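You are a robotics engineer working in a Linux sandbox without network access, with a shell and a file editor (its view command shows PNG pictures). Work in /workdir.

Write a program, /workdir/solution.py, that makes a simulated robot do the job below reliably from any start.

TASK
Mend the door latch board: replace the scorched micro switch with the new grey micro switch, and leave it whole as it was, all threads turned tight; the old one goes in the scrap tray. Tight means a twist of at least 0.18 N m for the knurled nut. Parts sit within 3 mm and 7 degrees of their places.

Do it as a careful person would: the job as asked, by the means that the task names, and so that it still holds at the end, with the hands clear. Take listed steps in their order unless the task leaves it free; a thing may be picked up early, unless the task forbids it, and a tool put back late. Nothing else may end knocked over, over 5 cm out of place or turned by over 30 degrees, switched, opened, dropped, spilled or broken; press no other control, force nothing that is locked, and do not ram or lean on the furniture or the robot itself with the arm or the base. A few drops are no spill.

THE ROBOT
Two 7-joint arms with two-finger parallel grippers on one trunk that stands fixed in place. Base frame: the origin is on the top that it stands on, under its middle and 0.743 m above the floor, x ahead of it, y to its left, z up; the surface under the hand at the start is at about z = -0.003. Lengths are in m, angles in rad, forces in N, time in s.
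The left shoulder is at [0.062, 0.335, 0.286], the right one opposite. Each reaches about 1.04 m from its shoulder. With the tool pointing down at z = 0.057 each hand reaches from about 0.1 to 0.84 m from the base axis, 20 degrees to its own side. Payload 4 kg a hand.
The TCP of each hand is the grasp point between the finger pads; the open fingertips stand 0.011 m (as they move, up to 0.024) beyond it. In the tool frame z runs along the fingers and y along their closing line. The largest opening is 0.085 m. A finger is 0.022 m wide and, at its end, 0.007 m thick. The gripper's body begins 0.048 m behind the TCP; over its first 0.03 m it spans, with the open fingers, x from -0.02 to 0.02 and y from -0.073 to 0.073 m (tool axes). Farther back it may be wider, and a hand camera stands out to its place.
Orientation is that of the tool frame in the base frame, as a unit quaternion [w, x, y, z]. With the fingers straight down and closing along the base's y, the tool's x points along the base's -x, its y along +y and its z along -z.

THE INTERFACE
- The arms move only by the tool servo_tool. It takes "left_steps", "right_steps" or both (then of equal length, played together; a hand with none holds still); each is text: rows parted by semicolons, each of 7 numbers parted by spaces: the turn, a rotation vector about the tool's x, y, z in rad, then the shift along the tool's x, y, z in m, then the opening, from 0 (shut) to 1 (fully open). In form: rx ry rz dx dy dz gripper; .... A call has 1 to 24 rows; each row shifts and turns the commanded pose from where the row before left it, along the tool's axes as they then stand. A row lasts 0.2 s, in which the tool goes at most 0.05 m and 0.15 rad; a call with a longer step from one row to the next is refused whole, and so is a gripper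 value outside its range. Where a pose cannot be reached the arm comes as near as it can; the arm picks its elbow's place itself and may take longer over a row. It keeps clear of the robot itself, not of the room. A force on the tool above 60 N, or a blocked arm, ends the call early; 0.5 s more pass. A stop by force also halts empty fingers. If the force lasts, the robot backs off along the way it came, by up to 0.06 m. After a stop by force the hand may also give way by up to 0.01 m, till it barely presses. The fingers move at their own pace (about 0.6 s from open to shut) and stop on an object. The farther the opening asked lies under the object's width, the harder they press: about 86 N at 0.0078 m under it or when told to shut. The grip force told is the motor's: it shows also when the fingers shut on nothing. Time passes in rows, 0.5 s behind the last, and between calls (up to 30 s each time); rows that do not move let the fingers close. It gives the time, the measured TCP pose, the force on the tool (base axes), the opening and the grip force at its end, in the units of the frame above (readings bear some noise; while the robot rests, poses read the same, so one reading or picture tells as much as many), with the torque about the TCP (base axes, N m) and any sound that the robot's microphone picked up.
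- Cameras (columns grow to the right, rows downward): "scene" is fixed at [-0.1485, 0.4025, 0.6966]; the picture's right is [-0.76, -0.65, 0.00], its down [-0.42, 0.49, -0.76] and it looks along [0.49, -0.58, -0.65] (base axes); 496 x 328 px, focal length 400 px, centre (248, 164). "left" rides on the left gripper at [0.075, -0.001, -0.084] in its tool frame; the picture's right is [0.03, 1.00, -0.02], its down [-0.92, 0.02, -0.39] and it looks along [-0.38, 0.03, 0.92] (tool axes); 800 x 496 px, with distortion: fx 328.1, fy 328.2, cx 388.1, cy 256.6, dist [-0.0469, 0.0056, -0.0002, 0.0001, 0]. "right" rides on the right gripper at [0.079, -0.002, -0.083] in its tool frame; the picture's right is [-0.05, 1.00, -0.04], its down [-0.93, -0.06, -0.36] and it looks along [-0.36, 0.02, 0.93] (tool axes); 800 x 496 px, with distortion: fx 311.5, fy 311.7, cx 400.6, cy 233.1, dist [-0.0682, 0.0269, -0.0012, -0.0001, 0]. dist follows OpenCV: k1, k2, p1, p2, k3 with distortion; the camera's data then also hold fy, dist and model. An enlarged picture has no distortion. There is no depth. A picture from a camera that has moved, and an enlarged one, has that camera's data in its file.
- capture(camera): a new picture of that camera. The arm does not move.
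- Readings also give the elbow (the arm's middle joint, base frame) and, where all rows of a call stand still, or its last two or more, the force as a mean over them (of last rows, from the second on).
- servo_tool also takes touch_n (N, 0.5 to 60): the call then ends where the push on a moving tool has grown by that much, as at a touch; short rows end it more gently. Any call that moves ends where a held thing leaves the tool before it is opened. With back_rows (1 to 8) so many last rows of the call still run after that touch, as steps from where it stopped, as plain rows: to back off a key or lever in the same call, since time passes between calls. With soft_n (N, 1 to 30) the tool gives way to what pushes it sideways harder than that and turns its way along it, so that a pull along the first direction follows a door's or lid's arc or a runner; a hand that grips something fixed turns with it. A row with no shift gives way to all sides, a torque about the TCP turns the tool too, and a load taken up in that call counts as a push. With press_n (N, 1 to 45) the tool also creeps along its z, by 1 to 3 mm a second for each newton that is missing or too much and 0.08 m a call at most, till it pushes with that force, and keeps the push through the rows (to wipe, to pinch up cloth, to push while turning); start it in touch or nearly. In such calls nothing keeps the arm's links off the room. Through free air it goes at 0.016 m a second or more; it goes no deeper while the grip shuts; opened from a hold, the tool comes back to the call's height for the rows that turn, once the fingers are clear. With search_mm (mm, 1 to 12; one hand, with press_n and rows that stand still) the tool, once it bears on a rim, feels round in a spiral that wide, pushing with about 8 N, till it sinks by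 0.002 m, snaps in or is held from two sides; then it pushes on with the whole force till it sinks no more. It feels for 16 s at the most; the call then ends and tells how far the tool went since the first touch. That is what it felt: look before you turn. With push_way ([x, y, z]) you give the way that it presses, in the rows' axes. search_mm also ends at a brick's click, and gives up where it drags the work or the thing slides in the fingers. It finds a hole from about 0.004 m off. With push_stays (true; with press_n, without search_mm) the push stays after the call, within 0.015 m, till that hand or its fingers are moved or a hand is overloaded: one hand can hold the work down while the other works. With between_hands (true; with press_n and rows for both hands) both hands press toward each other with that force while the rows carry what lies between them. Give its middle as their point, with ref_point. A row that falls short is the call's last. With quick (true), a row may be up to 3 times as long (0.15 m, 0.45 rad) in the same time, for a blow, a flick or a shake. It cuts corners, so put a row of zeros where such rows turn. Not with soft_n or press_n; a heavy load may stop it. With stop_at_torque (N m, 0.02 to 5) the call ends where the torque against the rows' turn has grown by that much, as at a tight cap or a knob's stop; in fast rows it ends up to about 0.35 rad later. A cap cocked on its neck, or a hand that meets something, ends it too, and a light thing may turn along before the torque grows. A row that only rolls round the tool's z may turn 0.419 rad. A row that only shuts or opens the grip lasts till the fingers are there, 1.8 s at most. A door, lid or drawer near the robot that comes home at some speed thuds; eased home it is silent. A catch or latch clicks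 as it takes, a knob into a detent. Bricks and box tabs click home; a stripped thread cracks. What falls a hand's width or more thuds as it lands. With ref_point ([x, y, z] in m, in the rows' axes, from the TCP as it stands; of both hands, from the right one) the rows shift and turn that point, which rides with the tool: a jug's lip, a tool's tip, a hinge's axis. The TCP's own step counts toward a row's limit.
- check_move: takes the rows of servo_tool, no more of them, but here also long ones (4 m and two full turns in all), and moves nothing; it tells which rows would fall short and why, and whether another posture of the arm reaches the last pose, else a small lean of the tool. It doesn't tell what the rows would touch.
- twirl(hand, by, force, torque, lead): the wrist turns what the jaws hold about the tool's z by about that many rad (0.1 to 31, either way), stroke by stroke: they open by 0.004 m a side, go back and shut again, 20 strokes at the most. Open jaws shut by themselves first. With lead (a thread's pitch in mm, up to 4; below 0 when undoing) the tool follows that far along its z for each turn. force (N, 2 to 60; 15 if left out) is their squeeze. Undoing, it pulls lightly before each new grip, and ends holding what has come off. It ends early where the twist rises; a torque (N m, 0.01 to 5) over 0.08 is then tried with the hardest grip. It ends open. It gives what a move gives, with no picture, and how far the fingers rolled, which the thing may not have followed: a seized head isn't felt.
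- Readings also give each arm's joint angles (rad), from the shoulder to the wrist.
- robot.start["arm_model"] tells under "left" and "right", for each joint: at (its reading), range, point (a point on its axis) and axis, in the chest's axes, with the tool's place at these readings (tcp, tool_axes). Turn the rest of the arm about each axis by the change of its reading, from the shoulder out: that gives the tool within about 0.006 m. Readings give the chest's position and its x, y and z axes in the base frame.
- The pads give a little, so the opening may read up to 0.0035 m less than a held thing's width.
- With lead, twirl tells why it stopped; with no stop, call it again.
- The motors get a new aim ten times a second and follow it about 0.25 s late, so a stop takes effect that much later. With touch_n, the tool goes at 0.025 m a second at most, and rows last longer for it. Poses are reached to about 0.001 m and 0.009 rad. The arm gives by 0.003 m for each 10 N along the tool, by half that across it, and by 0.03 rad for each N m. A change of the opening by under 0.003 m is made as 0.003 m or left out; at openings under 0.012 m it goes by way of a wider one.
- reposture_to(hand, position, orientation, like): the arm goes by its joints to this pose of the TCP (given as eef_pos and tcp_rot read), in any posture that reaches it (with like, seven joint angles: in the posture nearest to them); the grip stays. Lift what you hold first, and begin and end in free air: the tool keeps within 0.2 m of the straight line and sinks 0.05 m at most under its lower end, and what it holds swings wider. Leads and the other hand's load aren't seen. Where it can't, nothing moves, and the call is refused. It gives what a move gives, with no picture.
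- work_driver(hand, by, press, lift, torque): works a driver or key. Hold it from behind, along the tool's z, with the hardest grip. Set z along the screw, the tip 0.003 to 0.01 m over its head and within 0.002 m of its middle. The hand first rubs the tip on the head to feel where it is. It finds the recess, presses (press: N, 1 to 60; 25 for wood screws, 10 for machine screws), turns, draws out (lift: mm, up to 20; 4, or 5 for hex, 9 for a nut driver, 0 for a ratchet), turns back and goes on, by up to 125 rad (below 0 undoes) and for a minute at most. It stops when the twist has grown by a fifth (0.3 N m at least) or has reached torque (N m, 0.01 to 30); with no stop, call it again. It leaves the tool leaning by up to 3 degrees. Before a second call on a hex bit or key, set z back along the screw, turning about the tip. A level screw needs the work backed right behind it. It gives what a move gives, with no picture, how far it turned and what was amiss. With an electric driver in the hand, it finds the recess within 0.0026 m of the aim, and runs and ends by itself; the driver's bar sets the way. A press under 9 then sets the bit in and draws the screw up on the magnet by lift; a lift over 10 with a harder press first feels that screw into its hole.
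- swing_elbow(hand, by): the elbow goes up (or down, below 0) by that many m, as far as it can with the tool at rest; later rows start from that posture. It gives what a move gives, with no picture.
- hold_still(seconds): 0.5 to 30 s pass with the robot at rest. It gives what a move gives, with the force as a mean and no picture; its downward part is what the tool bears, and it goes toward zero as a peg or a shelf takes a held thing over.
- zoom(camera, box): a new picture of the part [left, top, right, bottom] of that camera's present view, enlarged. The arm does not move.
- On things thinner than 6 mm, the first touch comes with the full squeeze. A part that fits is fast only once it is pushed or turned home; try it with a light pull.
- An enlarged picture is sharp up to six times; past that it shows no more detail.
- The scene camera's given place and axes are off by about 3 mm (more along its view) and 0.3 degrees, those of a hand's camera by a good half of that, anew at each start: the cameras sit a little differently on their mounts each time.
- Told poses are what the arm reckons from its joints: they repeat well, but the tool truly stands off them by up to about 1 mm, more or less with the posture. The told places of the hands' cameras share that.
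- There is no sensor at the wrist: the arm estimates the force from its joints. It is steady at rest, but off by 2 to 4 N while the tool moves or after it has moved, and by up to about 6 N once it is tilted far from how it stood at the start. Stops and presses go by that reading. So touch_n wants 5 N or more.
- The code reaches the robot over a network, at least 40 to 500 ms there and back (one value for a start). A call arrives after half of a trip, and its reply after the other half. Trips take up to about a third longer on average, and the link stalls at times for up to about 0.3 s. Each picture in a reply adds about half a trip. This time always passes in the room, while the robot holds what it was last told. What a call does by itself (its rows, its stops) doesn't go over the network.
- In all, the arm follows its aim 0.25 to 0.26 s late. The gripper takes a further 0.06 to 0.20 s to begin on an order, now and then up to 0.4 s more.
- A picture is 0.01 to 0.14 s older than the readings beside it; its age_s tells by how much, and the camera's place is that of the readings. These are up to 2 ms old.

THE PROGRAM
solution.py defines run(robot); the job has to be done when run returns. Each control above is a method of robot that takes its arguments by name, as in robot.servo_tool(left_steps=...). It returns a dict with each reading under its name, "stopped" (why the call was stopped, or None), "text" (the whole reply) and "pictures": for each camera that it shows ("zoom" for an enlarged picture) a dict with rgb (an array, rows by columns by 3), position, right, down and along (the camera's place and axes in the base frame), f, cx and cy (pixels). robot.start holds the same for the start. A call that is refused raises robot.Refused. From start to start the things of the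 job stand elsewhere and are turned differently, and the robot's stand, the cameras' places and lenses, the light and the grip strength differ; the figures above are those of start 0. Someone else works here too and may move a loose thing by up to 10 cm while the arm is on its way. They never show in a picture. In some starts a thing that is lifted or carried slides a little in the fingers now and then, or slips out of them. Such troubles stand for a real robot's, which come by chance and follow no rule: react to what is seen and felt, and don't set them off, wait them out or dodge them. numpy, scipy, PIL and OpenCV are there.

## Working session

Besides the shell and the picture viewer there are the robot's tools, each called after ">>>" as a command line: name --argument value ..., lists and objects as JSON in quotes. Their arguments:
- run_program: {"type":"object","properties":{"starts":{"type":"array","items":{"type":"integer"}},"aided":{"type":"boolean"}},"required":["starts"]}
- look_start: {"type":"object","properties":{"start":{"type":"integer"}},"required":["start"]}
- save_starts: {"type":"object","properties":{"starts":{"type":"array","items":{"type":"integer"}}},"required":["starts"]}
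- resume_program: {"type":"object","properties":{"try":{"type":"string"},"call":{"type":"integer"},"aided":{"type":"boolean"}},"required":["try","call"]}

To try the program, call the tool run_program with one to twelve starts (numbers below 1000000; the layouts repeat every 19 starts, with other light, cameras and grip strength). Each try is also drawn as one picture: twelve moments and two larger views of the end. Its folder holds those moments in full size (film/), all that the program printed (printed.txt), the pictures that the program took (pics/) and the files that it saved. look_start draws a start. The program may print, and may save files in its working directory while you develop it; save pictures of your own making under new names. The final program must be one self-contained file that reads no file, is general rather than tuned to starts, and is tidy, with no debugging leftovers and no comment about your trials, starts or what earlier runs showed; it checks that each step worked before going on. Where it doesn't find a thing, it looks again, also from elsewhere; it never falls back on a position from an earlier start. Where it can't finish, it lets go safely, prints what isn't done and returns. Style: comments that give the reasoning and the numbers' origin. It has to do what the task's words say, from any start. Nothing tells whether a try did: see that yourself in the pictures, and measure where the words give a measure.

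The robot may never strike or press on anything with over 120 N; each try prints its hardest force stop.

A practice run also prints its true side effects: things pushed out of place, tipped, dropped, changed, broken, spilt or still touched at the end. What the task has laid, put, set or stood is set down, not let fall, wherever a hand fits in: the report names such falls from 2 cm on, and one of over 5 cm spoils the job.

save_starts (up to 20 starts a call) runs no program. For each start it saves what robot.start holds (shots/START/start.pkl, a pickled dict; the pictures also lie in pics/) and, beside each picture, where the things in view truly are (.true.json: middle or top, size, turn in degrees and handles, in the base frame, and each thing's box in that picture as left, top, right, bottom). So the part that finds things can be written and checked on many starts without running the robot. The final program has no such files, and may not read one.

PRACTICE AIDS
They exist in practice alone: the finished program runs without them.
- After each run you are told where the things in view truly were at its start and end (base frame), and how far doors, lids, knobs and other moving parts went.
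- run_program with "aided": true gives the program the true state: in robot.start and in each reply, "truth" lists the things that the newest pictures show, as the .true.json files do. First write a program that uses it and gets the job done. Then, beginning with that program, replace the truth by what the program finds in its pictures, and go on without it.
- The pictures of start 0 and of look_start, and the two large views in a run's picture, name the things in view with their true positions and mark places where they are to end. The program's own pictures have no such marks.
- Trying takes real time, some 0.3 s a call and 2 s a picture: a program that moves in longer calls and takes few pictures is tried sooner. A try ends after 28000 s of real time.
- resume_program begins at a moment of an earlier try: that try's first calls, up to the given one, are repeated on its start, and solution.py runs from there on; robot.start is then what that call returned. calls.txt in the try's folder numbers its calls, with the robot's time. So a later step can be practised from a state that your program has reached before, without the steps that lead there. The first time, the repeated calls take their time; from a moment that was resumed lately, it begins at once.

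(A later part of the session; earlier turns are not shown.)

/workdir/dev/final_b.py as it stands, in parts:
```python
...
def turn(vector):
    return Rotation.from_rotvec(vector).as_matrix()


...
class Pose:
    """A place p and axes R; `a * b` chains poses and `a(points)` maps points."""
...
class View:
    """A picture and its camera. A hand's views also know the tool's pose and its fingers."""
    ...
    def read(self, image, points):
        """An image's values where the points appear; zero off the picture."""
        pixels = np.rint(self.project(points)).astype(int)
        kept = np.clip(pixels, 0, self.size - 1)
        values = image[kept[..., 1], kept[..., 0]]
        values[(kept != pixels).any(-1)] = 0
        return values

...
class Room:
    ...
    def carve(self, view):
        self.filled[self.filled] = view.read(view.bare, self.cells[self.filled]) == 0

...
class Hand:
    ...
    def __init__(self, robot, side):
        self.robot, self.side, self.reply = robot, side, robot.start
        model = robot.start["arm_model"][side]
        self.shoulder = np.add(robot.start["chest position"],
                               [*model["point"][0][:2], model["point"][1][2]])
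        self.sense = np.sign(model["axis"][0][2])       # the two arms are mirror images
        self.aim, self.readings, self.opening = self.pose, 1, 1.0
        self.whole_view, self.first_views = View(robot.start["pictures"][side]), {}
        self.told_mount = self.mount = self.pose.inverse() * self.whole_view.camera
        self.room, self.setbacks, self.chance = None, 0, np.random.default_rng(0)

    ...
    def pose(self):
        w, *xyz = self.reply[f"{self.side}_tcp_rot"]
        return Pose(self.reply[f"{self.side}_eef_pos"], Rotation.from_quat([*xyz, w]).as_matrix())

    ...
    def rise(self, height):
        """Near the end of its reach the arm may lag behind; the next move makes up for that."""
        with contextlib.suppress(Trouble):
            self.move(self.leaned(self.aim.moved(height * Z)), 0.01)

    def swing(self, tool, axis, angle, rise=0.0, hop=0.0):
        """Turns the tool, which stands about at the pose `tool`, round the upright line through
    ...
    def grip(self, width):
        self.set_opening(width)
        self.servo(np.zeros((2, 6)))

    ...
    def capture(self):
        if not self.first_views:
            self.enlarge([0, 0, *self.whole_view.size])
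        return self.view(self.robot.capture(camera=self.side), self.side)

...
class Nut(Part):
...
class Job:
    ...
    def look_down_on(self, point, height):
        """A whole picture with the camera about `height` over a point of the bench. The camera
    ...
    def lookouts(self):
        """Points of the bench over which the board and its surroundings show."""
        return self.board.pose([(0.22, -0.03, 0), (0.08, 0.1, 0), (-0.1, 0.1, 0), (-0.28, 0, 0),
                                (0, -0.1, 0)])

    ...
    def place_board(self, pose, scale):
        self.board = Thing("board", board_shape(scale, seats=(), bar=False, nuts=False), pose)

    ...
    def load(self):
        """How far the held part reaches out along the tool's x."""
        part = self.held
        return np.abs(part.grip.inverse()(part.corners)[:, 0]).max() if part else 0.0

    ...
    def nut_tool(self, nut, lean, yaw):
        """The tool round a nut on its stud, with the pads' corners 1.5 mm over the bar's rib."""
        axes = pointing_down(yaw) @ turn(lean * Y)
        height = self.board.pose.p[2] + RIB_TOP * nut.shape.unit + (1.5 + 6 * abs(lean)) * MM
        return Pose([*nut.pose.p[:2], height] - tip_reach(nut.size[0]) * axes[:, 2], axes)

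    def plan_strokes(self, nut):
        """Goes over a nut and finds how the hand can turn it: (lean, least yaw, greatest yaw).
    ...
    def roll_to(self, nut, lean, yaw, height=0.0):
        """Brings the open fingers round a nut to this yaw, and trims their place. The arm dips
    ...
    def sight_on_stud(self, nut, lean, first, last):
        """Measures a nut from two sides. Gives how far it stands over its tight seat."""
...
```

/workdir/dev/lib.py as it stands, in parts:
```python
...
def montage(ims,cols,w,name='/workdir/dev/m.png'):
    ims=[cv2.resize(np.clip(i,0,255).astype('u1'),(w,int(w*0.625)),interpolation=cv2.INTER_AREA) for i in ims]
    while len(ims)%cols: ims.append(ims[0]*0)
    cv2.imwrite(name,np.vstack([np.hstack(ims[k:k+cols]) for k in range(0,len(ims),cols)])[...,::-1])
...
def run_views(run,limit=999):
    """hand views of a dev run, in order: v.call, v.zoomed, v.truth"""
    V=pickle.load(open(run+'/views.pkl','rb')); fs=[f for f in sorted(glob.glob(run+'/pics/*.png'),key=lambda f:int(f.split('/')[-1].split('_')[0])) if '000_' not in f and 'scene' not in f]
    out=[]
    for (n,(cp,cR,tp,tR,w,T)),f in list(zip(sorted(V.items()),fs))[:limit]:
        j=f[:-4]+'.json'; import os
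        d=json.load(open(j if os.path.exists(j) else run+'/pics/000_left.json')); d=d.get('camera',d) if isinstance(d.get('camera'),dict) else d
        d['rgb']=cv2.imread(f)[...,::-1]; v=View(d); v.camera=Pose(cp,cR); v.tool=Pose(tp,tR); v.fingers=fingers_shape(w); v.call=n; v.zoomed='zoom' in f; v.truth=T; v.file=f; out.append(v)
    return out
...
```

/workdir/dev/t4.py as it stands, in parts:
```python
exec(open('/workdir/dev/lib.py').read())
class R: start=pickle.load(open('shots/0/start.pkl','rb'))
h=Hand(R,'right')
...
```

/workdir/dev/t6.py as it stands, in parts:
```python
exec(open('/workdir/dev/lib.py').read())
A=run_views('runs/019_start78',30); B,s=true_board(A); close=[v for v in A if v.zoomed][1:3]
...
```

>>> run_program --starts '[219,220,221,222,223,224,225,226,227,228]'

```text
start 219: the program ran to its end; ended at 1036 s after 538 calls; force stops 0; side effects: none; picture: runs/033_start219/film.png
truly, at the start (base frame, m): cam lever middle [0.281, -0.008, 0.014], turned -86.0 degrees; cam lever middle [0.287, -0.095, 0.014], turned -86.0 degrees; red micro switch middle [0.239, 0.0, 0.013], turned -176.0 degrees; grey micro switch middle [0.319, 0.062, -0.001], turned 90.0 degrees; blue micro switch middle [0.246, -0.088, 0.013], turned -176.0 degrees; keeper bar middle [0.246, -0.043, 0.026], turned -86.0 degrees; knurled nut middle [0.24, 0.033, 0.03], turned -86.0 degrees; knurled nut middle [0.252, -0.118, 0.03], turned -86.0 degrees; scorched micro switch middle [0.242, -0.044, 0.013], turned -176.0 degrees; latch scrap top [0.304, 0.226, -0.002], turned -100.0 degrees; latch leaflet middle [0.493, -0.143, 0.13], turned -94.0 degrees; scrap tray middle [0.304, 0.226, 0.007], turned -100.0 degrees; pepper mill middle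 [0.333, 0.414, 0.084], turned -124.0 degrees; switch carton middle [0.537, 0.457, 0.031], turned -21.0 degrees; cleaner bottle middle [0.501, -0.505, 0.12], turned -131.0 degrees
truly, at the end (base frame, m): cam lever middle [0.281, -0.008, 0.014], turned -86.0 degrees; cam lever middle [0.287, -0.095, 0.014], turned -86.0 degrees; red micro switch middle [0.239, 0.0, 0.013], turned -176.0 degrees; grey micro switch middle [0.242, -0.044, 0.013], turned -175.0 degrees; blue micro switch middle [0.246, -0.088, 0.013], turned -176.0 degrees; keeper bar middle [0.247, -0.043, 0.026], turned -86.0 degrees; knurled nut middle [0.24, 0.033, 0.03], turned 6.0 degrees; knurled nut middle [0.252, -0.118, 0.03], turned -53.0 degrees; scorched micro switch middle [0.304, 0.225, 0.002], turned -160.0 degrees; latch scrap top [0.304, 0.226, -0.002], turned -100.0 degrees; pepper mill middle [0.333, 0.414, 0.084], turned -124.0 degrees; scrap tray middle [0.304, 0.226, 0.007], turned -100.0 degrees
The board is mended.

start 220: the program ran to its end; ended at 961 s after 521 calls; force stops 0; side effects: none; picture: runs/033_start220/film.png
truly, at the start (base frame, m): cam lever middle [0.296, -0.116, 0.015], turned -85.0 degrees; cam lever middle [0.304, -0.207, 0.015], turned -85.0 degrees; red micro switch middle [0.252, -0.107, 0.014], turned -175.0 degrees; grey micro switch middle [0.341, -0.052, -0.001], turned 168.0 degrees; blue micro switch middle [0.259, -0.201, 0.014], turned -175.0 degrees; keeper bar middle [0.26, -0.153, 0.027], turned -85.0 degrees; knurled nut middle [0.254, -0.073, 0.032], turned 22.0 degrees; knurled nut middle [0.266, -0.233, 0.033], turned -15.0 degrees; scorched micro switch middle [0.256, -0.154, 0.014], turned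 -175.0 degrees; latch scrap top [0.295, 0.149, -0.002], turned -95.0 degrees; cordless drill middle [0.543, -0.564, 0.105], turned -69.0 degrees; latch leaflet middle [0.566, -0.117, 0.135], turned -84.0 degrees; switch carton middle [0.586, 0.26, 0.027], turned -75.0 degrees; tumbler middle [0.232, -0.394, 0.04], turned -125.0 degrees; scrap tray middle [0.295, 0.149, 0.008], turned -95.0 degrees
truly, at the end (base frame, m): cam lever middle [0.296, -0.116, 0.015], turned -85.0 degrees; cam lever middle [0.304, -0.207, 0.015], turned -85.0 degrees; red micro switch middle [0.252, -0.107, 0.014], turned -175.0 degrees; grey micro switch middle [0.256, -0.154, 0.014], turned -175.0 degrees; blue micro switch middle [0.259, -0.201, 0.014], turned -175.0 degrees; keeper bar middle [0.261, -0.153, 0.027], turned -85.0 degrees; knurled nut middle [0.254, -0.073, 0.032], turned 70.0 degrees; knurled nut middle [0.266, -0.233, 0.032], turned 8.0 degrees; scorched micro switch middle [0.294, 0.148, 0.003], turned 175.0 degrees; latch scrap top [0.295, 0.149, -0.002], turned -95.0 degrees; scrap tray middle [0.295, 0.149, 0.008], turned -95.0 degrees
The board is mended.

start 221: the program ran to its end; ended at 974 s after 540 calls; force stops 0; side effects: none; picture: runs/033_start221/film.png
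truly, at the start (base frame, m): cam lever middle [0.401, 0.057, 0.021], turned -174.0 degrees; cam lever middle [0.312, 0.047, 0.021], turned -174.0 degrees; red micro switch middle [0.408, 0.1, 0.02], turned 96.0 degrees; grey micro switch middle [0.546, 0.052, 0.005], turned 175.0 degrees; blue micro switch middle [0.318, 0.09, 0.02], turned 96.0 degrees; keeper bar middle [0.364, 0.091, 0.032], turned -174.0 degrees; knurled nut middle [0.442, 0.099, 0.039], turned -152.0 degrees; knurled nut middle [0.287, 0.083, 0.037], turned -174.0 degrees; scorched micro switch middle [0.363, 0.095, 0.02], turned 96.0 degrees; latch scrap top [0.644, 0.06, 0.004], turned -168.0 degrees; cordless drill middle [0.359, 0.278, 0.111], turned 111.0 degrees; latch leaflet middle [0.488, -0.172, 0.135], turned -167.0 degrees; scrap tray middle [0.644, 0.06, 0.013], turned -168.0 degrees
truly, at the end (base frame, m): cam lever middle [0.401, 0.057, 0.021], turned -174.0 degrees; cam lever middle [0.312, 0.047, 0.021], turned -174.0 degrees; red micro switch middle [0.408, 0.1, 0.02], turned 96.0 degrees; grey micro switch middle [0.363, 0.096, 0.02], turned 96.0 degrees; blue micro switch middle [0.318, 0.09, 0.02], turned 96.0 degrees; keeper bar middle [0.365, 0.091, 0.032], turned -174.0 degrees; knurled nut middle [0.442, 0.099, 0.037], turned 24.0 degrees; knurled nut middle [0.287, 0.083, 0.037], turned -88.0 degrees; scorched micro switch middle [0.645, 0.062, 0.008], turned -138.0 degrees; latch scrap top [0.644, 0.06, 0.004], turned -168.0 degrees; cordless drill middle [0.359, 0.278, 0.111], turned 111.0 degrees
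The board is mended.

start 222: the program ran to its end; ended at 1098 s after 537 calls; force stops 0; side effects: none; picture: runs/033_start222/film.png
truly, at the start (base frame, m): cam lever middle [0.287, 0.117, 0.022], turned -141.0 degrees; cam lever middle [0.213, 0.058, 0.022], turned -141.0 degrees; red micro switch middle [0.269, 0.16, 0.021], turned 129.0 degrees; grey micro switch middle [0.392, 0.138, 0.005], turned -90.0 degrees; blue micro switch middle [0.193, 0.099, 0.021], turned 129.0 degrees; keeper bar middle [0.235, 0.127, 0.034], turned -141.0 degrees; knurled nut middle [0.299, 0.179, 0.041], turned -60.0 degrees; knurled nut middle [0.17, 0.075, 0.039], turned -141.0 degrees; scorched micro switch middle [0.231, 0.13, 0.021], turned 129.0 degrees; latch scrap top [0.48, 0.232, 0.004], turned -139.0 degrees; cordless drill middle [0.525, 0.575, 0.111], turned 8.0 degrees; latch leaflet middle [0.408, -0.076, 0.132], turned -141.0 degrees; scrap tray middle [0.48, 0.232, 0.013], turned -139.0 degrees
truly, at the end (base frame, m): cam lever middle [0.287, 0.117, 0.022], turned -141.0 degrees; cam lever middle [0.213, 0.058, 0.022], turned -141.0 degrees; red micro switch middle [0.269, 0.16, 0.021], turned 129.0 degrees; grey micro switch middle [0.231, 0.13, 0.021], turned 129.0 degrees; blue micro switch middle [0.193, 0.099, 0.021], turned 129.0 degrees; keeper bar middle [0.235, 0.126, 0.034], turned -141.0 degrees; knurled nut middle [0.299, 0.179, 0.039], turned 17.0 degrees; knurled nut middle [0.17, 0.075, 0.039], turned 126.0 degrees; scorched micro switch middle [0.482, 0.234, 0.009], turned 162.0 degrees; latch scrap top [0.48, 0.232, 0.004], turned -139.0 degrees; latch leaflet middle [0.408, -0.076, 0.132], turned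 -141.0 degrees; scrap tray middle [0.48, 0.232, 0.013], turned -139.0 degrees
The board is mended.

start 223: the program ran to its end; ended at 930 s after 513 calls; force stops 0; side effects: none; picture: runs/033_start223/film.png
truly, at the start (base frame, m): cam lever middle [0.48, 0.01, 0.02], turned -179.0 degrees; cam lever middle [0.393, 0.008, 0.02], turned -179.0 degrees; red micro switch middle [0.491, 0.052, 0.019], turned 91.0 degrees; grey micro switch middle [0.277, 0.16, 0.004], turned 164.0 degrees; blue micro switch middle [0.402, 0.05, 0.019], turned 91.0 degrees; keeper bar middle [0.448, 0.047, 0.031], turned -179.0 degrees; knurled nut middle [0.523, 0.048, 0.036], turned -27.0 degrees; knurled nut middle [0.372, 0.045, 0.035], turned -179.0 degrees; scorched micro switch middle [0.447, 0.051, 0.019], turned 91.0 degrees; latch scrap top [0.739, -0.01, 0.003], turned 178.0 degrees; latch leaflet middle [0.442, -0.275, 0.14], turned -178.0 degrees; cordless drill middle [0.696, 0.276, 0.11], turned 148.0 degrees
truly, at the end (base frame, m): cam lever middle [0.48, 0.01, 0.02], turned -179.0 degrees; cam lever middle [0.393, 0.008, 0.02], turned -179.0 degrees; grey micro switch middle [0.447, 0.05, 0.019], turned 91.0 degrees; keeper bar middle [0.448, 0.046, 0.031], turned -179.0 degrees; knurled nut middle [0.523, 0.048, 0.035], turned -136.0 degrees; knurled nut middle [0.372, 0.045, 0.035], turned 27.0 degrees; scorched micro switch middle [0.739, -0.011, 0.008], turned 118.0 degrees; latch scrap top [0.739, -0.01, 0.003], turned 178.0 degrees
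The board is mended.

start 224: the program ran to its end; ended at 1049 s after 616 calls; force stops 0; side effects: none; picture: runs/033_start224/film.png
truly, at the start (base frame, m): cam lever middle [0.298, -0.113, 0.011], turned -50.0 degrees; cam lever middle [0.355, -0.18, 0.011], turned -50.0 degrees; red micro switch middle [0.259, -0.132, 0.011], turned -140.0 degrees; grey micro switch middle [0.395, -0.276, -0.004], turned -170.0 degrees; blue micro switch middle [0.317, -0.2, 0.011], turned -140.0 degrees; keeper bar middle [0.29, -0.162, 0.023], turned -50.0 degrees; knurled nut middle [0.241, -0.104, 0.028], turned -50.0 degrees; knurled nut middle [0.34, -0.22, 0.028], turned 33.0 degrees; scorched micro switch middle [0.288, -0.166, 0.011], turned -140.0 degrees; kitchen cleaner spray middle [0.441, -0.458, 0.126], turned 33.0 degrees; latch leaflet middle [0.534, -0.093, 0.129], turned -32.0 degrees
truly, at the end (base frame, m): cam lever middle [0.298, -0.113, 0.011], turned -50.0 degrees; cam lever middle [0.355, -0.18, 0.011], turned -50.0 degrees; red micro switch middle [0.259, -0.132, 0.011], turned -140.0 degrees; grey micro switch middle [0.288, -0.166, 0.011], turned -139.0 degrees; blue micro switch middle [0.317, -0.2, 0.011], turned -140.0 degrees; keeper bar middle [0.291, -0.162, 0.023], turned -50.0 degrees; knurled nut middle [0.241, -0.104, 0.028], turned -77.0 degrees; knurled nut middle [0.34, -0.22, 0.028], turned 171.0 degrees; scorched micro switch middle [0.174, 0.075, -0.001], turned -106.0 degrees; latch scrap top [0.173, 0.075, -0.005], turned -46.0 degrees; vinegar bottle middle [0.276, 0.272, 0.128], turned 62.0 degrees
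The board is mended.

start 225: the program ran to its end; ended at 1178 s after 518 calls; force stops 0; side effects: none; picture: runs/033_start225/film.png
truly, at the start (base frame, m): cam lever middle [0.31, -0.167, 0.017], turned -91.0 degrees; cam lever middle [0.308, -0.257, 0.017], turned -91.0 degrees; red micro switch middle [0.268, -0.155, 0.016], turned 179.0 degrees; grey micro switch middle [0.373, -0.023, 0.001], turned -64.0 degrees; blue micro switch middle [0.266, -0.246, 0.016], turned 179.0 degrees; keeper bar middle [0.272, -0.2, 0.028], turned -91.0 degrees; knurled nut middle [0.273, -0.122, 0.034], turned -158.0 degrees; knurled nut middle [0.27, -0.277, 0.034], turned -102.0 degrees; scorched micro switch middle [0.267, -0.2, 0.016], turned 179.0 degrees; latch scrap top [0.337, 0.09, -0.001], turned -92.0 degrees; scrap tray middle [0.337, 0.09, 0.009], turned -92.0 degrees; latch leaflet middle [0.531, -0.239, 0.125], turned -86.0 degrees; switch carton middle [0.649, 0.246, 0.03], turned -108.0 degrees
truly, at the end (base frame, m): cam lever middle [0.31, -0.167, 0.017], turned -91.0 degrees; cam lever middle [0.308, -0.257, 0.017], turned -91.0 degrees; red micro switch middle [0.268, -0.155, 0.016], turned 179.0 degrees; grey micro switch middle [0.268, -0.201, 0.016], turned 179.0 degrees; blue micro switch middle [0.266, -0.246, 0.016], turned 179.0 degrees; keeper bar middle [0.272, -0.2, 0.028], turned -91.0 degrees; knurled nut middle [0.273, -0.122, 0.033], turned -143.0 degrees; knurled nut middle [0.27, -0.277, 0.033], turned -155.0 degrees; scorched micro switch middle [0.34, 0.089, 0.004], turned 178.0 degrees; latch scrap top [0.337, 0.09, -0.001], turned -92.0 degrees; scrap tray middle [0.337, 0.09, 0.009], turned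 -92.0 degrees
The board is mended.

start 226: the program ran to its end; ended at 974 s after 520 calls; force stops 0; side effects: none; picture: runs/033_start226/film.png
truly, at the start (base frame, m): cam lever middle [0.273, -0.027, 0.016], turned -88.0 degrees; cam lever middle [0.276, -0.12, 0.016], turned -88.0 degrees; red micro switch middle [0.228, -0.016, 0.016], turned -178.0 degrees; grey micro switch middle [0.323, -0.079, 0.0], turned 147.0 degrees; blue micro switch middle [0.231, -0.111, 0.016], turned -178.0 degrees; keeper bar middle [0.234, -0.062, 0.029], turned -88.0 degrees; knurled nut middle [0.232, 0.02, 0.035], turned 175.0 degrees; knurled nut middle [0.236, -0.144, 0.035], turned -61.0 degrees; scorched micro switch middle [0.23, -0.063, 0.016], turned -178.0 degrees; latch scrap top [0.308, 0.208, -0.002], turned -87.0 degrees; vinegar bottle middle [0.472, 0.288, 0.131], turned 43.0 degrees; latch leaflet middle [0.503, -0.12, 0.124], turned -79.0 degrees; scrap tray middle [0.308, 0.208, 0.008], turned -87.0 degrees; bleach bottle middle [0.347, 0.406, 0.128], turned 33.0 degrees; switch carton middle [0.545, 0.406, 0.031], turned -61.0 degrees; cleaner bottle middle [0.482, -0.484, 0.12], turned 17.0 degrees
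truly, at the end (base frame, m): cam lever middle [0.273, -0.027, 0.016], turned -88.0 degrees; cam lever middle [0.276, -0.12, 0.016], turned -88.0 degrees; red micro switch middle [0.228, -0.015, 0.016], turned -178.0 degrees; grey micro switch middle [0.23, -0.064, 0.016], turned -178.0 degrees; blue micro switch middle [0.231, -0.111, 0.016], turned -178.0 degrees; keeper bar middle [0.234, -0.063, 0.029], turned -88.0 degrees; knurled nut middle [0.232, 0.02, 0.034], turned 58.0 degrees; knurled nut middle [0.236, -0.144, 0.034], turned -150.0 degrees; scorched micro switch middle [0.308, 0.208, 0.004], turned -147.0 degrees; latch scrap top [0.308, 0.208, -0.002], turned -87.0 degrees; vinegar bottle middle [0.472, 0.288, 0.131], turned 43.0 degrees; bleach bottle middle [0.347, 0.406, 0.128], turned 33.0 degrees; scrap tray middle [0.308, 0.208, 0.008], turned -87.0 degrees
The board is mended.

start 227: the program ran to its end; ended at 1085 s after 608 calls; force stops 0; side effects: none; picture: runs/033_start227/film.png
truly, at the start (base frame, m): cam lever middle [0.249, -0.064, 0.02], turned -85.0 degrees; cam lever middle [0.257, -0.152, 0.02], turned -85.0 degrees; red micro switch middle [0.207, -0.056, 0.02], turned -175.0 degrees; grey micro switch middle [0.117, -0.207, 0.004], turned -110.0 degrees; blue micro switch middle [0.215, -0.146, 0.02], turned -175.0 degrees; keeper bar middle [0.215, -0.1, 0.032], turned -85.0 degrees; knurled nut middle [0.208, -0.023, 0.038], turned 162.0 degrees; knurled nut middle [0.221, -0.177, 0.037], turned -7.0 degrees; scorched micro switch middle [0.211, -0.101, 0.02], turned -175.0 degrees; latch scrap top [0.249, 0.16, 0.003], turned -81.0 degrees; latch leaflet middle [0.52, -0.178, 0.139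], turned -84.0 degrees; cleaner bottle middle [0.303, -0.33, 0.125], turned 129.0 degrees; vinegar bottle middle [0.411, 0.252, 0.136], turned 63.0 degrees; switch carton middle [0.559, 0.311, 0.035], turned -77.0 degrees; scrap tray middle [0.249, 0.16, 0.013], turned -81.0 degrees; tumbler middle [0.258, -0.494, 0.046], turned 96.0 degrees
truly, at the end (base frame, m): cam lever middle [0.249, -0.064, 0.02], turned -85.0 degrees; cam lever middle [0.257, -0.152, 0.02], turned -85.0 degrees; red micro switch middle [0.207, -0.056, 0.02], turned -175.0 degrees; grey micro switch middle [0.211, -0.102, 0.02], turned -175.0 degrees; blue micro switch middle [0.215, -0.146, 0.02], turned -175.0 degrees; keeper bar middle [0.214, -0.099, 0.032], turned -85.0 degrees; knurled nut middle [0.208, -0.023, 0.037], turned -79.0 degrees; knurled nut middle [0.221, -0.177, 0.037], turned 154.0 degrees; scorched micro switch middle [0.249, 0.159, 0.008], turned 159.0 degrees; latch scrap top [0.249, 0.16, 0.003], turned -81.0 degrees; vinegar bottle middle [0.411, 0.252, 0.136], turned 63.0 degrees; scrap tray middle [0.249, 0.16, 0.013], turned -81.0 degrees
The board is mended.

start 228: the program ran to its end; ended at 1168 s after 572 calls; force stops 0; side effects: none; picture: runs/033_start228/film.png
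truly, at the start (base frame, m): cam lever middle [0.246, -0.081, 0.017], turned -88.0 degrees; cam lever middle [0.249, -0.169, 0.017], turned -88.0 degrees; red micro switch middle [0.204, -0.071, 0.017], turned -178.0 degrees; grey micro switch middle [0.119, -0.171, 0.002], turned -8.0 degrees; blue micro switch middle [0.207, -0.16, 0.017], turned -178.0 degrees; keeper bar middle [0.21, -0.115, 0.029], turned -88.0 degrees; knurled nut middle [0.207, -0.038, 0.033], turned -88.0 degrees; knurled nut middle [0.213, -0.191, 0.034], turned 6.0 degrees; scorched micro switch middle [0.206, -0.116, 0.017], turned -178.0 degrees; latch scrap top [0.264, 0.134, 0.001], turned -97.0 degrees; latch leaflet middle [0.505, -0.094, 0.14], turned -95.0 degrees; cordless drill middle [0.422, -0.524, 0.108], turned -46.0 degrees; switch carton middle [0.514, 0.298, 0.031], turned -118.0 degrees; scrap tray middle [0.264, 0.134, 0.01], turned -97.0 degrees
truly, at the end (base frame, m): keeper bar middle [0.211, -0.114, 0.029], turned -88.0 degrees; scorched micro switch middle [0.265, 0.134, 0.005], turned 173.0 degrees; latch scrap top [0.264, 0.134, 0.001], turned -97.0 degrees; switch carton middle [0.514, 0.298, 0.031], turned -118.0 degrees; scrap tray middle [0.264, 0.134, 0.01], turned -97.0 degrees
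The board is mended.
```

```bash
cd /workdir && ls runs/033_start228 runs/033_start228/film | head -40; grep -i twirl runs/033_start228/calls.txt | cut -c1-300; for d in runs/033_*; do echo $d $(grep -ci twirl $d/calls.txt) $(grep -i twirl $d/calls.txt | grep -o "torque[=\": ]*0\.[0-9]*" | sort | uniq -c | tr '\n' ' '); done
```

```text
runs/033_start228:
calls.txt
film
film.png
pics
printed.txt
solution.py

runs/033_start228/film:
00_0s.png
01_36s.png
02_82s.png
03_123s.png
04_183s.png
05_286s.png
06_396s.png
07_615s.png
08_719s.png
09_841s.png
10_1040s.png
11_1168s.png
406 758.1 s twirl
419 797.5 s twirl
427 825.7 s twirl
507 999.2 s twirl
515 1025.7 s twirl
528 1067.9 s twirl
551 1128.5 s twirl
559 1150.0 s twirl
runs/033_start219 6
runs/033_start220 4
runs/033_start221 4
runs/033_start222 6
runs/033_start223 4
runs/033_start224 4
runs/033_start225 4
runs/033_start226 4
runs/033_start227 4
runs/033_start228 8
```

View /workdir/runs/033_start228/film.png

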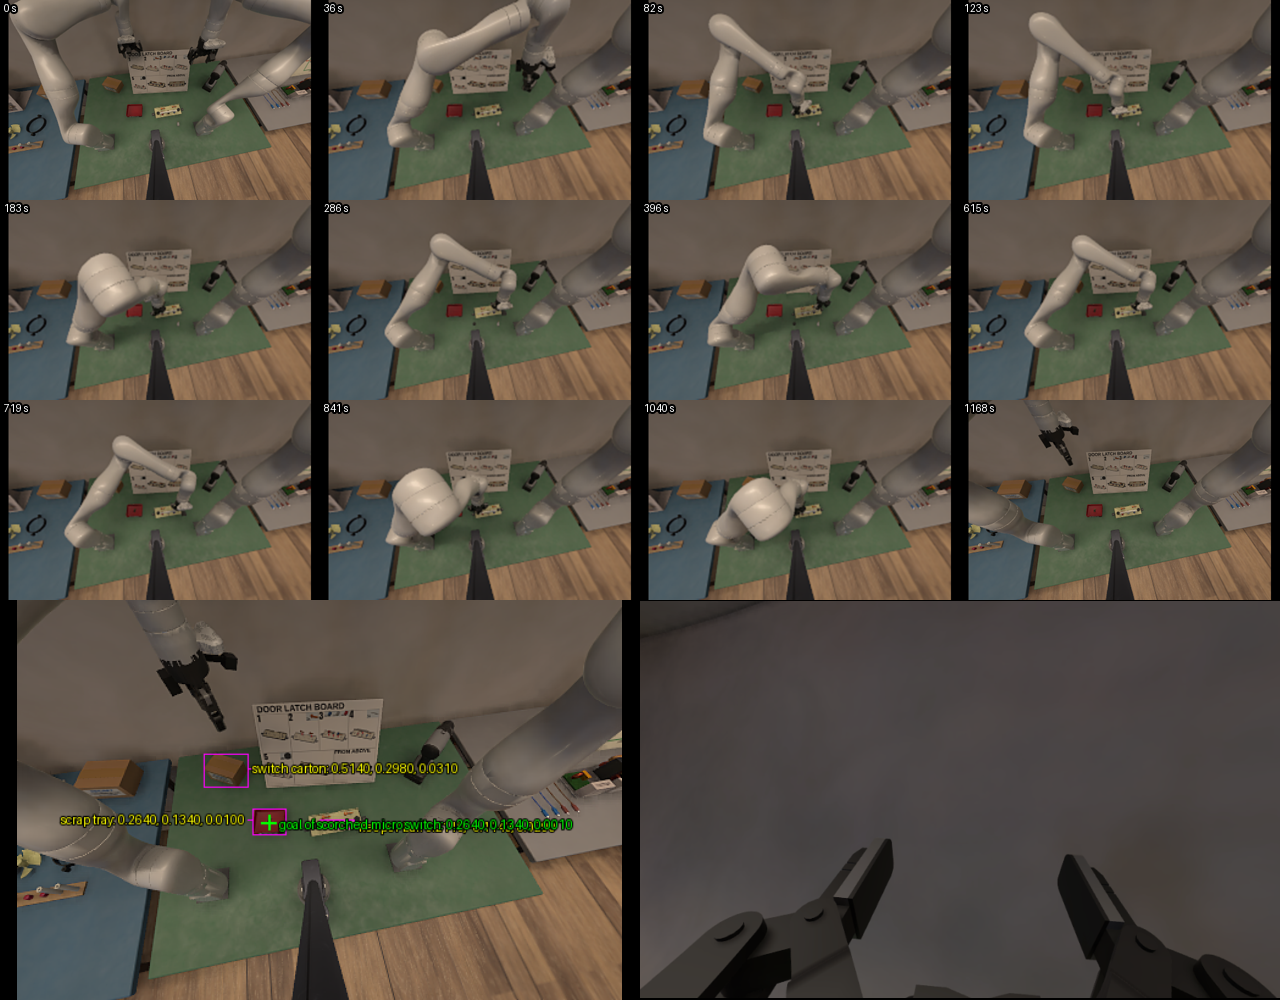

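```bash
cd /workdir && python3 - <<'E'
exec(open('dev/lib.py').read())
ims=[]
for d in sorted(glob.glob('runs/033_*')):
    fs=sorted(glob.glob(d+'/pics/*.png'),key=lambda f:int(f.split('/')[-1].split('_')[0]))
    pick=[fs[-8],fs[-4]]
    if d[-3:] in('223','228'): pick+= [fs[-3],fs[-1]]
    for f in pick:
        im=(255*(cv2.imread(f)[...,::-1]/255)**0.7).astype('u1').copy(); cv2.putText(im,d[-3:],(5,70),0,2.4,(255,255,0),5); ims.append(im)
montage(ims,4,390)
E
```

```text
(no output)
```

View /workdir/dev/m.png

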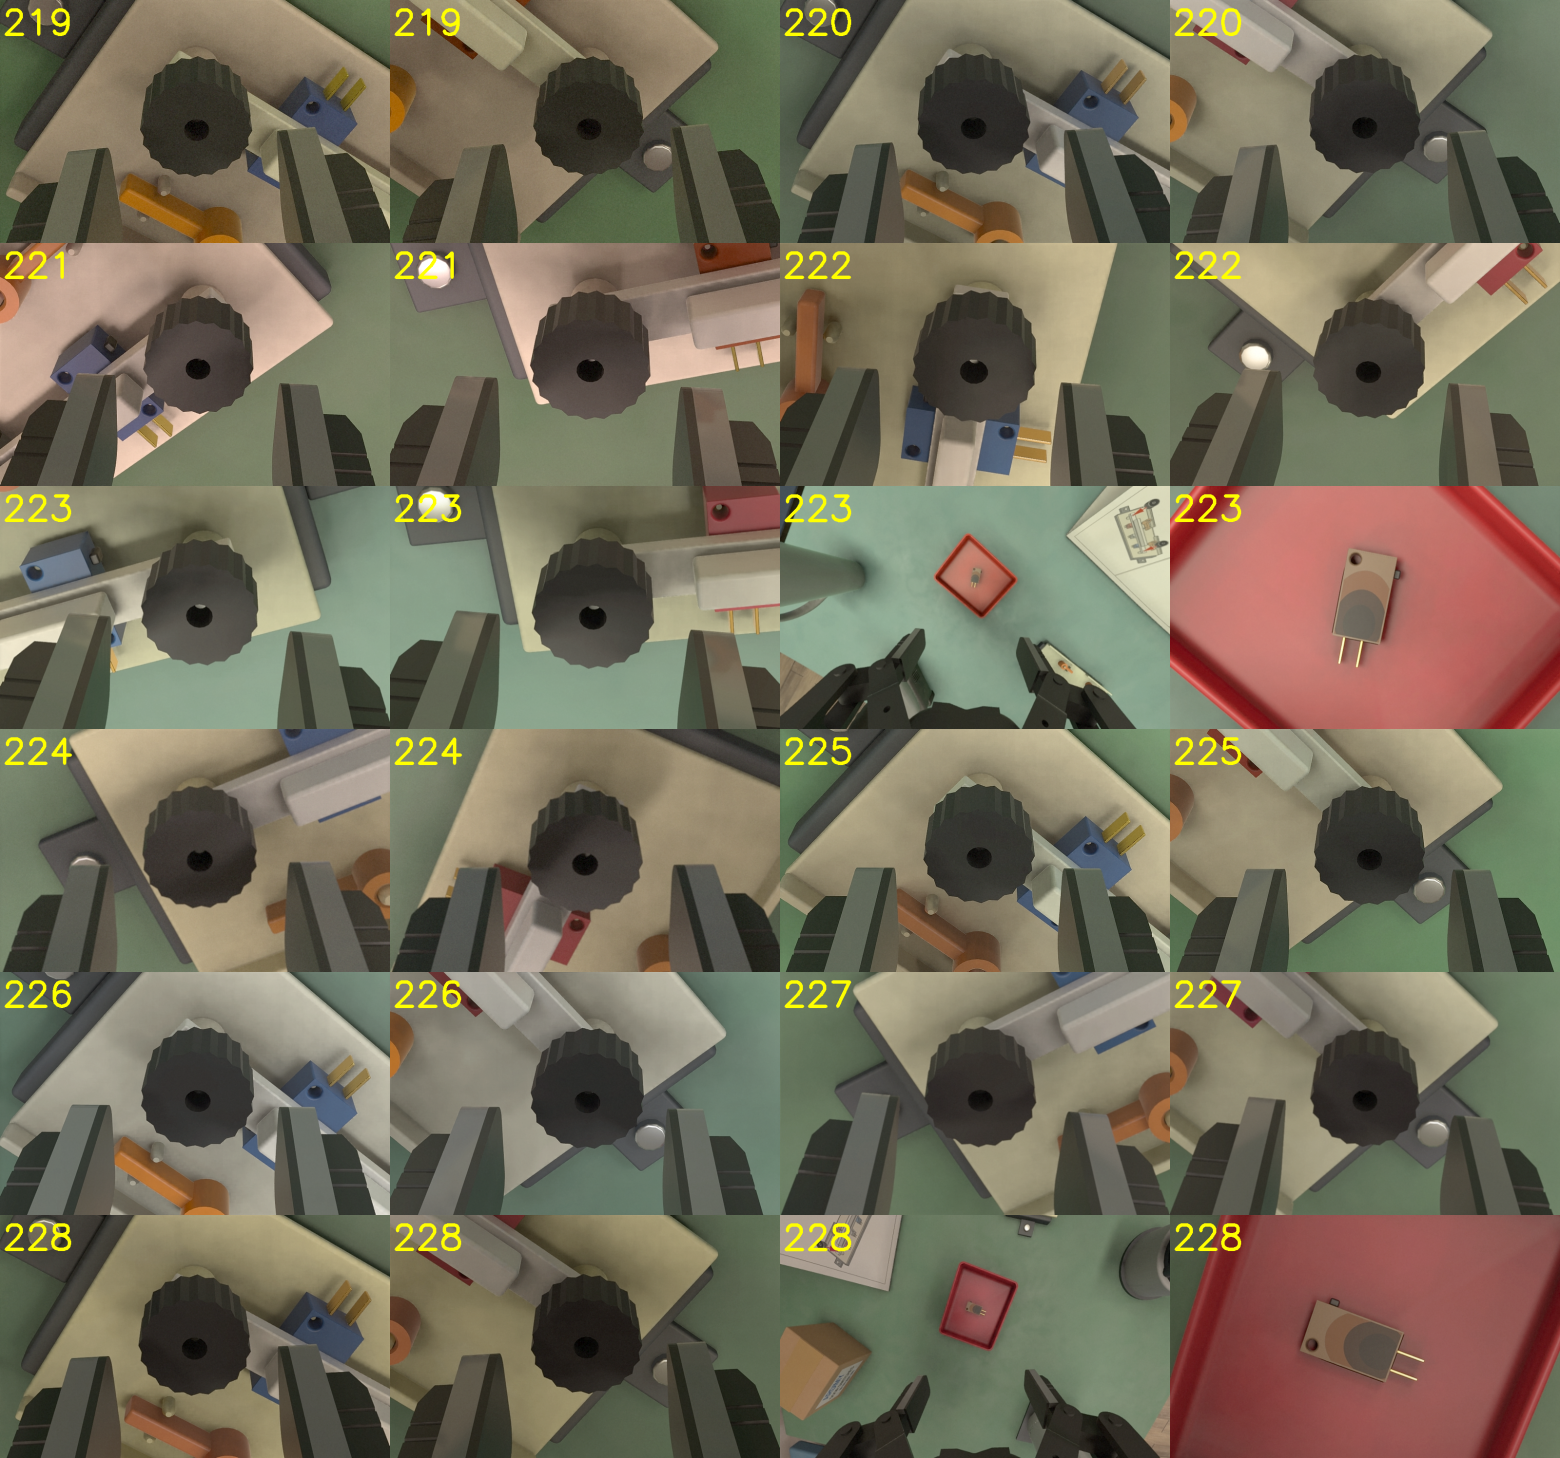

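```bash
cd /workdir && tail -2 runs/033_start228/calls.txt && cp dev/final_b.py solution.py && cat > dev/probe_tail.py <<'E'


def run(robot):
    j = Job(robot); h = j.hand
    bar = [t for t in robot.capture(camera="scene")["truth"] if t["name"] == "keeper bar"][0]
    s = bar["size"][0] / 0.18
    j.place_board(Pose(np.subtract(bar["centre"], [0, 0, 0.03355 * s]), turn(np.radians(bar["yaw"]) * Z)), s)
    j.room.carve(View(robot.capture(camera="scene")["pictures"]["scene"]))
    for p in j.lookouts():
        with contextlib.suppress(NoWay): j.look_down_on(p, 0.46)
    j.look_down_on(j.board.pose.p, 0.25)
    for t in robot.capture(camera="left")["truth"]:
        if any(k in t["name"] for k in ("micro", "nut", "keeper")): print(t["name"], t["centre"], t["yaw"], t["tilt"])
    for side in (-1, 1):
        nut = Nut("n", j.board, s, side)
        plan = lean, first, last = j.plan_strokes(nut)
        j.sight_on_stud(nut, *plan)
        j.roll_to(nut, lean, first); h.grip(0); out = []
        for k in range(18):
            h.swing(j.nut_tool(nut, lean, first + 0.15 * k), nut.pose.p, 0.15)
            out.append(h.reply["left_torque"][2])
        print("undo", side, out)
        h.grip(0.036); h.rise(0.03)
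E
cat dev/probe_tail.py >> solution.py
```

```text
571 1164.4 s zoom
572 1168.0 s servo_tool
```

>>> resume_program --try "033_start228" --call 572 --aided true

```text
start 228: the program crashed; ended at 1168 s after 0 calls; force stops 0; side effects: none; picture: runs/034_start228/film.png
truly, at the start (base frame, m): cam lever middle [0.246, -0.081, 0.017], turned -88.0 degrees; cam lever middle [0.249, -0.169, 0.017], turned -88.0 degrees; red micro switch middle [0.204, -0.071, 0.017], turned -178.0 degrees; grey micro switch middle [0.119, -0.171, 0.002], turned -8.0 degrees; blue micro switch middle [0.207, -0.16, 0.017], turned -178.0 degrees; keeper bar middle [0.21, -0.115, 0.029], turned -88.0 degrees; knurled nut middle [0.207, -0.038, 0.033], turned -88.0 degrees; knurled nut middle [0.213, -0.191, 0.034], turned 6.0 degrees; scorched micro switch middle [0.206, -0.116, 0.017], turned -178.0 degrees; latch scrap top [0.264, 0.134, 0.001], turned -97.0 degrees; latch leaflet middle [0.505, -0.094, 0.14], turned -95.0 degrees; cleaner bottle middle [0.429, -0.452, 0.123], turned -50.0 degrees; switch carton middle [0.514, 0.298, 0.031], turned -118.0 degrees; scrap tray middle [0.264, 0.134, 0.01], turned -97.0 degrees
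truly, at the end (base frame, m): keeper bar middle [0.211, -0.114, 0.029], turned -88.0 degrees; latch scrap top [0.264, 0.134, 0.001], turned -97.0 degrees; switch carton middle [0.514, 0.298, 0.031], turned -118.0 degrees; scrap tray middle [0.264, 0.134, 0.01], turned -97.0 degrees
Traceback (most recent call last):
  File "solution.py", line 2017, in run
    j = Job(robot); h = j.hand
  File "solution.py", line 1145, in __init__
    self.hand, self.idle = Hand(robot, "left"), Hand(robot, "right")
                           ~~~~^^^^^^^^^^^^^^^
  File "solution.py", line 599, in __init__
    self.whole_view, self.first_views = View(robot.start["pictures"][side]), {}
                                             ~~~~~~~~~~~~~~~~~~~~~~~^^^^^^
KeyError: 'left'
```

```bash
cd /workdir && cp dev/final_b.py solution.py && cmp solution.py runs/033_start228/solution.py && echo restored
```

```text
restored
```

```bash
cd /workdir && python3 - <<'E'
import pickle
st=pickle.load(open('shots/0/start.pkl','rb'))
import numpy as np
am={k:{a:np.array(b).tolist() for a,b in v.items() if a in('point','axis')} for k,v in st['arm_model'].items() if k in('left','right')}
s=open('dev/probe_tail.py').read()
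s=s.replace('    j = Job(robot)','    robot.start.setdefault("arm_model", %r)\n    robot.start["pictures"] = {c: robot.capture(camera=c)["pictures"][c] for c in ("left", "right")}\n    j = Job(robot)'%am)
open('dev/probe_tail.py','w').write(s)
E
cat dev/final_b.py dev/probe_tail.py > solution.py
```

```text
(no output)
```

>>> resume_program --try "033_start228" --call 572 --aided true

```text
start 228: the program ran to its end; ended at 1276 s after 92 calls; force stops 0; side effects: latch nut0 was turned back after it was tightened; picture: runs/035_start228/film.png
truly, at the start (base frame, m): cam lever middle [0.246, -0.081, 0.017], turned -88.0 degrees; cam lever middle [0.249, -0.169, 0.017], turned -88.0 degrees; red micro switch middle [0.204, -0.071, 0.017], turned -178.0 degrees; grey micro switch middle [0.119, -0.171, 0.002], turned -8.0 degrees; blue micro switch middle [0.207, -0.16, 0.017], turned -178.0 degrees; keeper bar middle [0.21, -0.115, 0.029], turned -88.0 degrees; knurled nut middle [0.207, -0.038, 0.033], turned -88.0 degrees; knurled nut middle [0.213, -0.191, 0.034], turned 6.0 degrees; scorched micro switch middle [0.206, -0.116, 0.017], turned -178.0 degrees; latch scrap top [0.264, 0.134, 0.001], turned -97.0 degrees; latch leaflet middle [0.505, -0.094, 0.14], turned -95.0 degrees; cleaner bottle middle [0.429, -0.452, 0.123], turned -50.0 degrees; switch carton middle [0.514, 0.298, 0.031], turned -118.0 degrees; scrap tray middle [0.264, 0.134, 0.01], turned -97.0 degrees
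truly, at the end (base frame, m): cam lever middle [0.246, -0.081, 0.017], turned -88.0 degrees; cam lever middle [0.249, -0.169, 0.017], turned -88.0 degrees; red micro switch middle [0.204, -0.071, 0.017], turned -178.0 degrees; grey micro switch middle [0.205, -0.116, 0.017], turned -178.0 degrees; blue micro switch middle [0.207, -0.16, 0.017], turned -178.0 degrees; keeper bar middle [0.21, -0.114, 0.029], turned -88.0 degrees; knurled nut middle [0.207, -0.038, 0.034], turned -98.0 degrees; knurled nut middle [0.213, -0.191, 0.034], turned 114.0 degrees; scorched micro switch middle [0.265, 0.134, 0.005], turned 173.0 degrees; latch scrap top [0.264, 0.134, 0.001], turned -97.0 degrees; latch leaflet middle [0.505, -0.094, 0.14], turned -95.0 degrees; cleaner bottle middle [0.429, -0.452, 0.123], turned -50.0 degrees; scrap tray middle [0.264, 0.134, 0.01], turned -97.0 degrees
red micro switch [0.204, -0.071, 0.017] -178.0 0
grey micro switch [0.205, -0.116, 0.017] -178.0 0
blue micro switch [0.207, -0.16, 0.017] -178.0 0
keeper bar [0.211, -0.114, 0.029] -88.0 0
knurled nut [0.207, -0.038, 0.033] 132.0 0
knurled nut [0.213, -0.191, 0.033] -42.0 0
scorched micro switch [0.265, 0.134, 0.005] 173.0 0
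undo -1 [-0.15, -0.06, -0.3, -0.47, -0.29, -0.21, -0.22, 0.03, -0.01, -0.02, 0.08, 0.08, 0.01, 0.01, 0.09, -0.04, -0.01, 0.03]
undo 1 [-0.27, -0.22, -0.11, -0.01, 0.01, 0.0, -0.03, 0.0, -0.01, 0.16, 0.1, -0.02, -0.07, -0.05, 0.03, -0.09, 0.01, 0.08]
```

```bash
cd /workdir && cp dev/final_b.py solution.py && cmp solution.py runs/033_start228/solution.py && echo restored
```

```text
restored
```

```bash
cd /workdir && cat dev/final_b.py <(sed 's/for side in (-1, 1):/for side in (1,):/' dev/probe_tail.py) > solution.py
```

```text
(no output)
```

>>> resume_program --try "033_start228" --call 572 --aided true

```text
start 228: the program ran to its end; ended at 1236 s after 58 calls; force stops 0; side effects: latch nut1 was turned back after it was tightened; picture: runs/036_start228/film.png
truly, at the start (base frame, m): cam lever middle [0.246, -0.081, 0.017], turned -88.0 degrees; cam lever middle [0.249, -0.169, 0.017], turned -88.0 degrees; red micro switch middle [0.204, -0.071, 0.017], turned -178.0 degrees; grey micro switch middle [0.119, -0.171, 0.002], turned -8.0 degrees; blue micro switch middle [0.207, -0.16, 0.017], turned -178.0 degrees; keeper bar middle [0.21, -0.115, 0.029], turned -88.0 degrees; knurled nut middle [0.207, -0.038, 0.033], turned -88.0 degrees; knurled nut middle [0.213, -0.191, 0.034], turned 6.0 degrees; scorched micro switch middle [0.206, -0.116, 0.017], turned -178.0 degrees; latch scrap top [0.264, 0.134, 0.001], turned -97.0 degrees; latch leaflet middle [0.505, -0.094, 0.14], turned -95.0 degrees; cleaner bottle middle [0.429, -0.452, 0.123], turned -50.0 degrees; switch carton middle [0.514, 0.298, 0.031], turned -118.0 degrees; scrap tray middle [0.264, 0.134, 0.01], turned -97.0 degrees
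truly, at the end (base frame, m): cam lever middle [0.246, -0.081, 0.017], turned -88.0 degrees; cam lever middle [0.249, -0.169, 0.017], turned -88.0 degrees; red micro switch middle [0.204, -0.071, 0.017], turned -178.0 degrees; grey micro switch middle [0.205, -0.116, 0.017], turned -178.0 degrees; blue micro switch middle [0.207, -0.16, 0.017], turned -178.0 degrees; keeper bar middle [0.211, -0.114, 0.029], turned -88.0 degrees; knurled nut middle [0.207, -0.038, 0.033], turned 132.0 degrees; knurled nut middle [0.213, -0.191, 0.034], turned 114.0 degrees; scorched micro switch middle [0.265, 0.134, 0.005], turned 173.0 degrees; latch scrap top [0.264, 0.134, 0.001], turned -97.0 degrees; latch leaflet middle [0.505, -0.094, 0.14], turned -95.0 degrees; cleaner bottle middle [0.429, -0.452, 0.123], turned -50.0 degrees; scrap tray middle [0.264, 0.134, 0.01], turned -97.0 degrees
red micro switch [0.204, -0.071, 0.017] -178.0 0
grey micro switch [0.205, -0.116, 0.017] -178.0 0
blue micro switch [0.207, -0.16, 0.017] -178.0 0
keeper bar [0.211, -0.114, 0.029] -88.0 0
knurled nut [0.207, -0.038, 0.033] 132.0 0
knurled nut [0.213, -0.191, 0.033] -42.0 0
scorched micro switch [0.265, 0.134, 0.005] 173.0 0
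undo 1 [-0.48, -0.36, -0.36, -0.05, -0.15, -0.11, 0.08, 0.04, 0.06, 0.06, 0.09, 0.12, 0.1, 0.03, -0.04, -0.11, -0.07, -0.09]
```

```bash
cd /workdir && cp dev/final_b.py solution.py && cmp solution.py runs/033_start228/solution.py && echo restored
```

```text
restored
```

```bash
cd /workdir && cmp solution.py runs/033_start228/solution.py && echo "final file in place"
```

```text
final file in place
```

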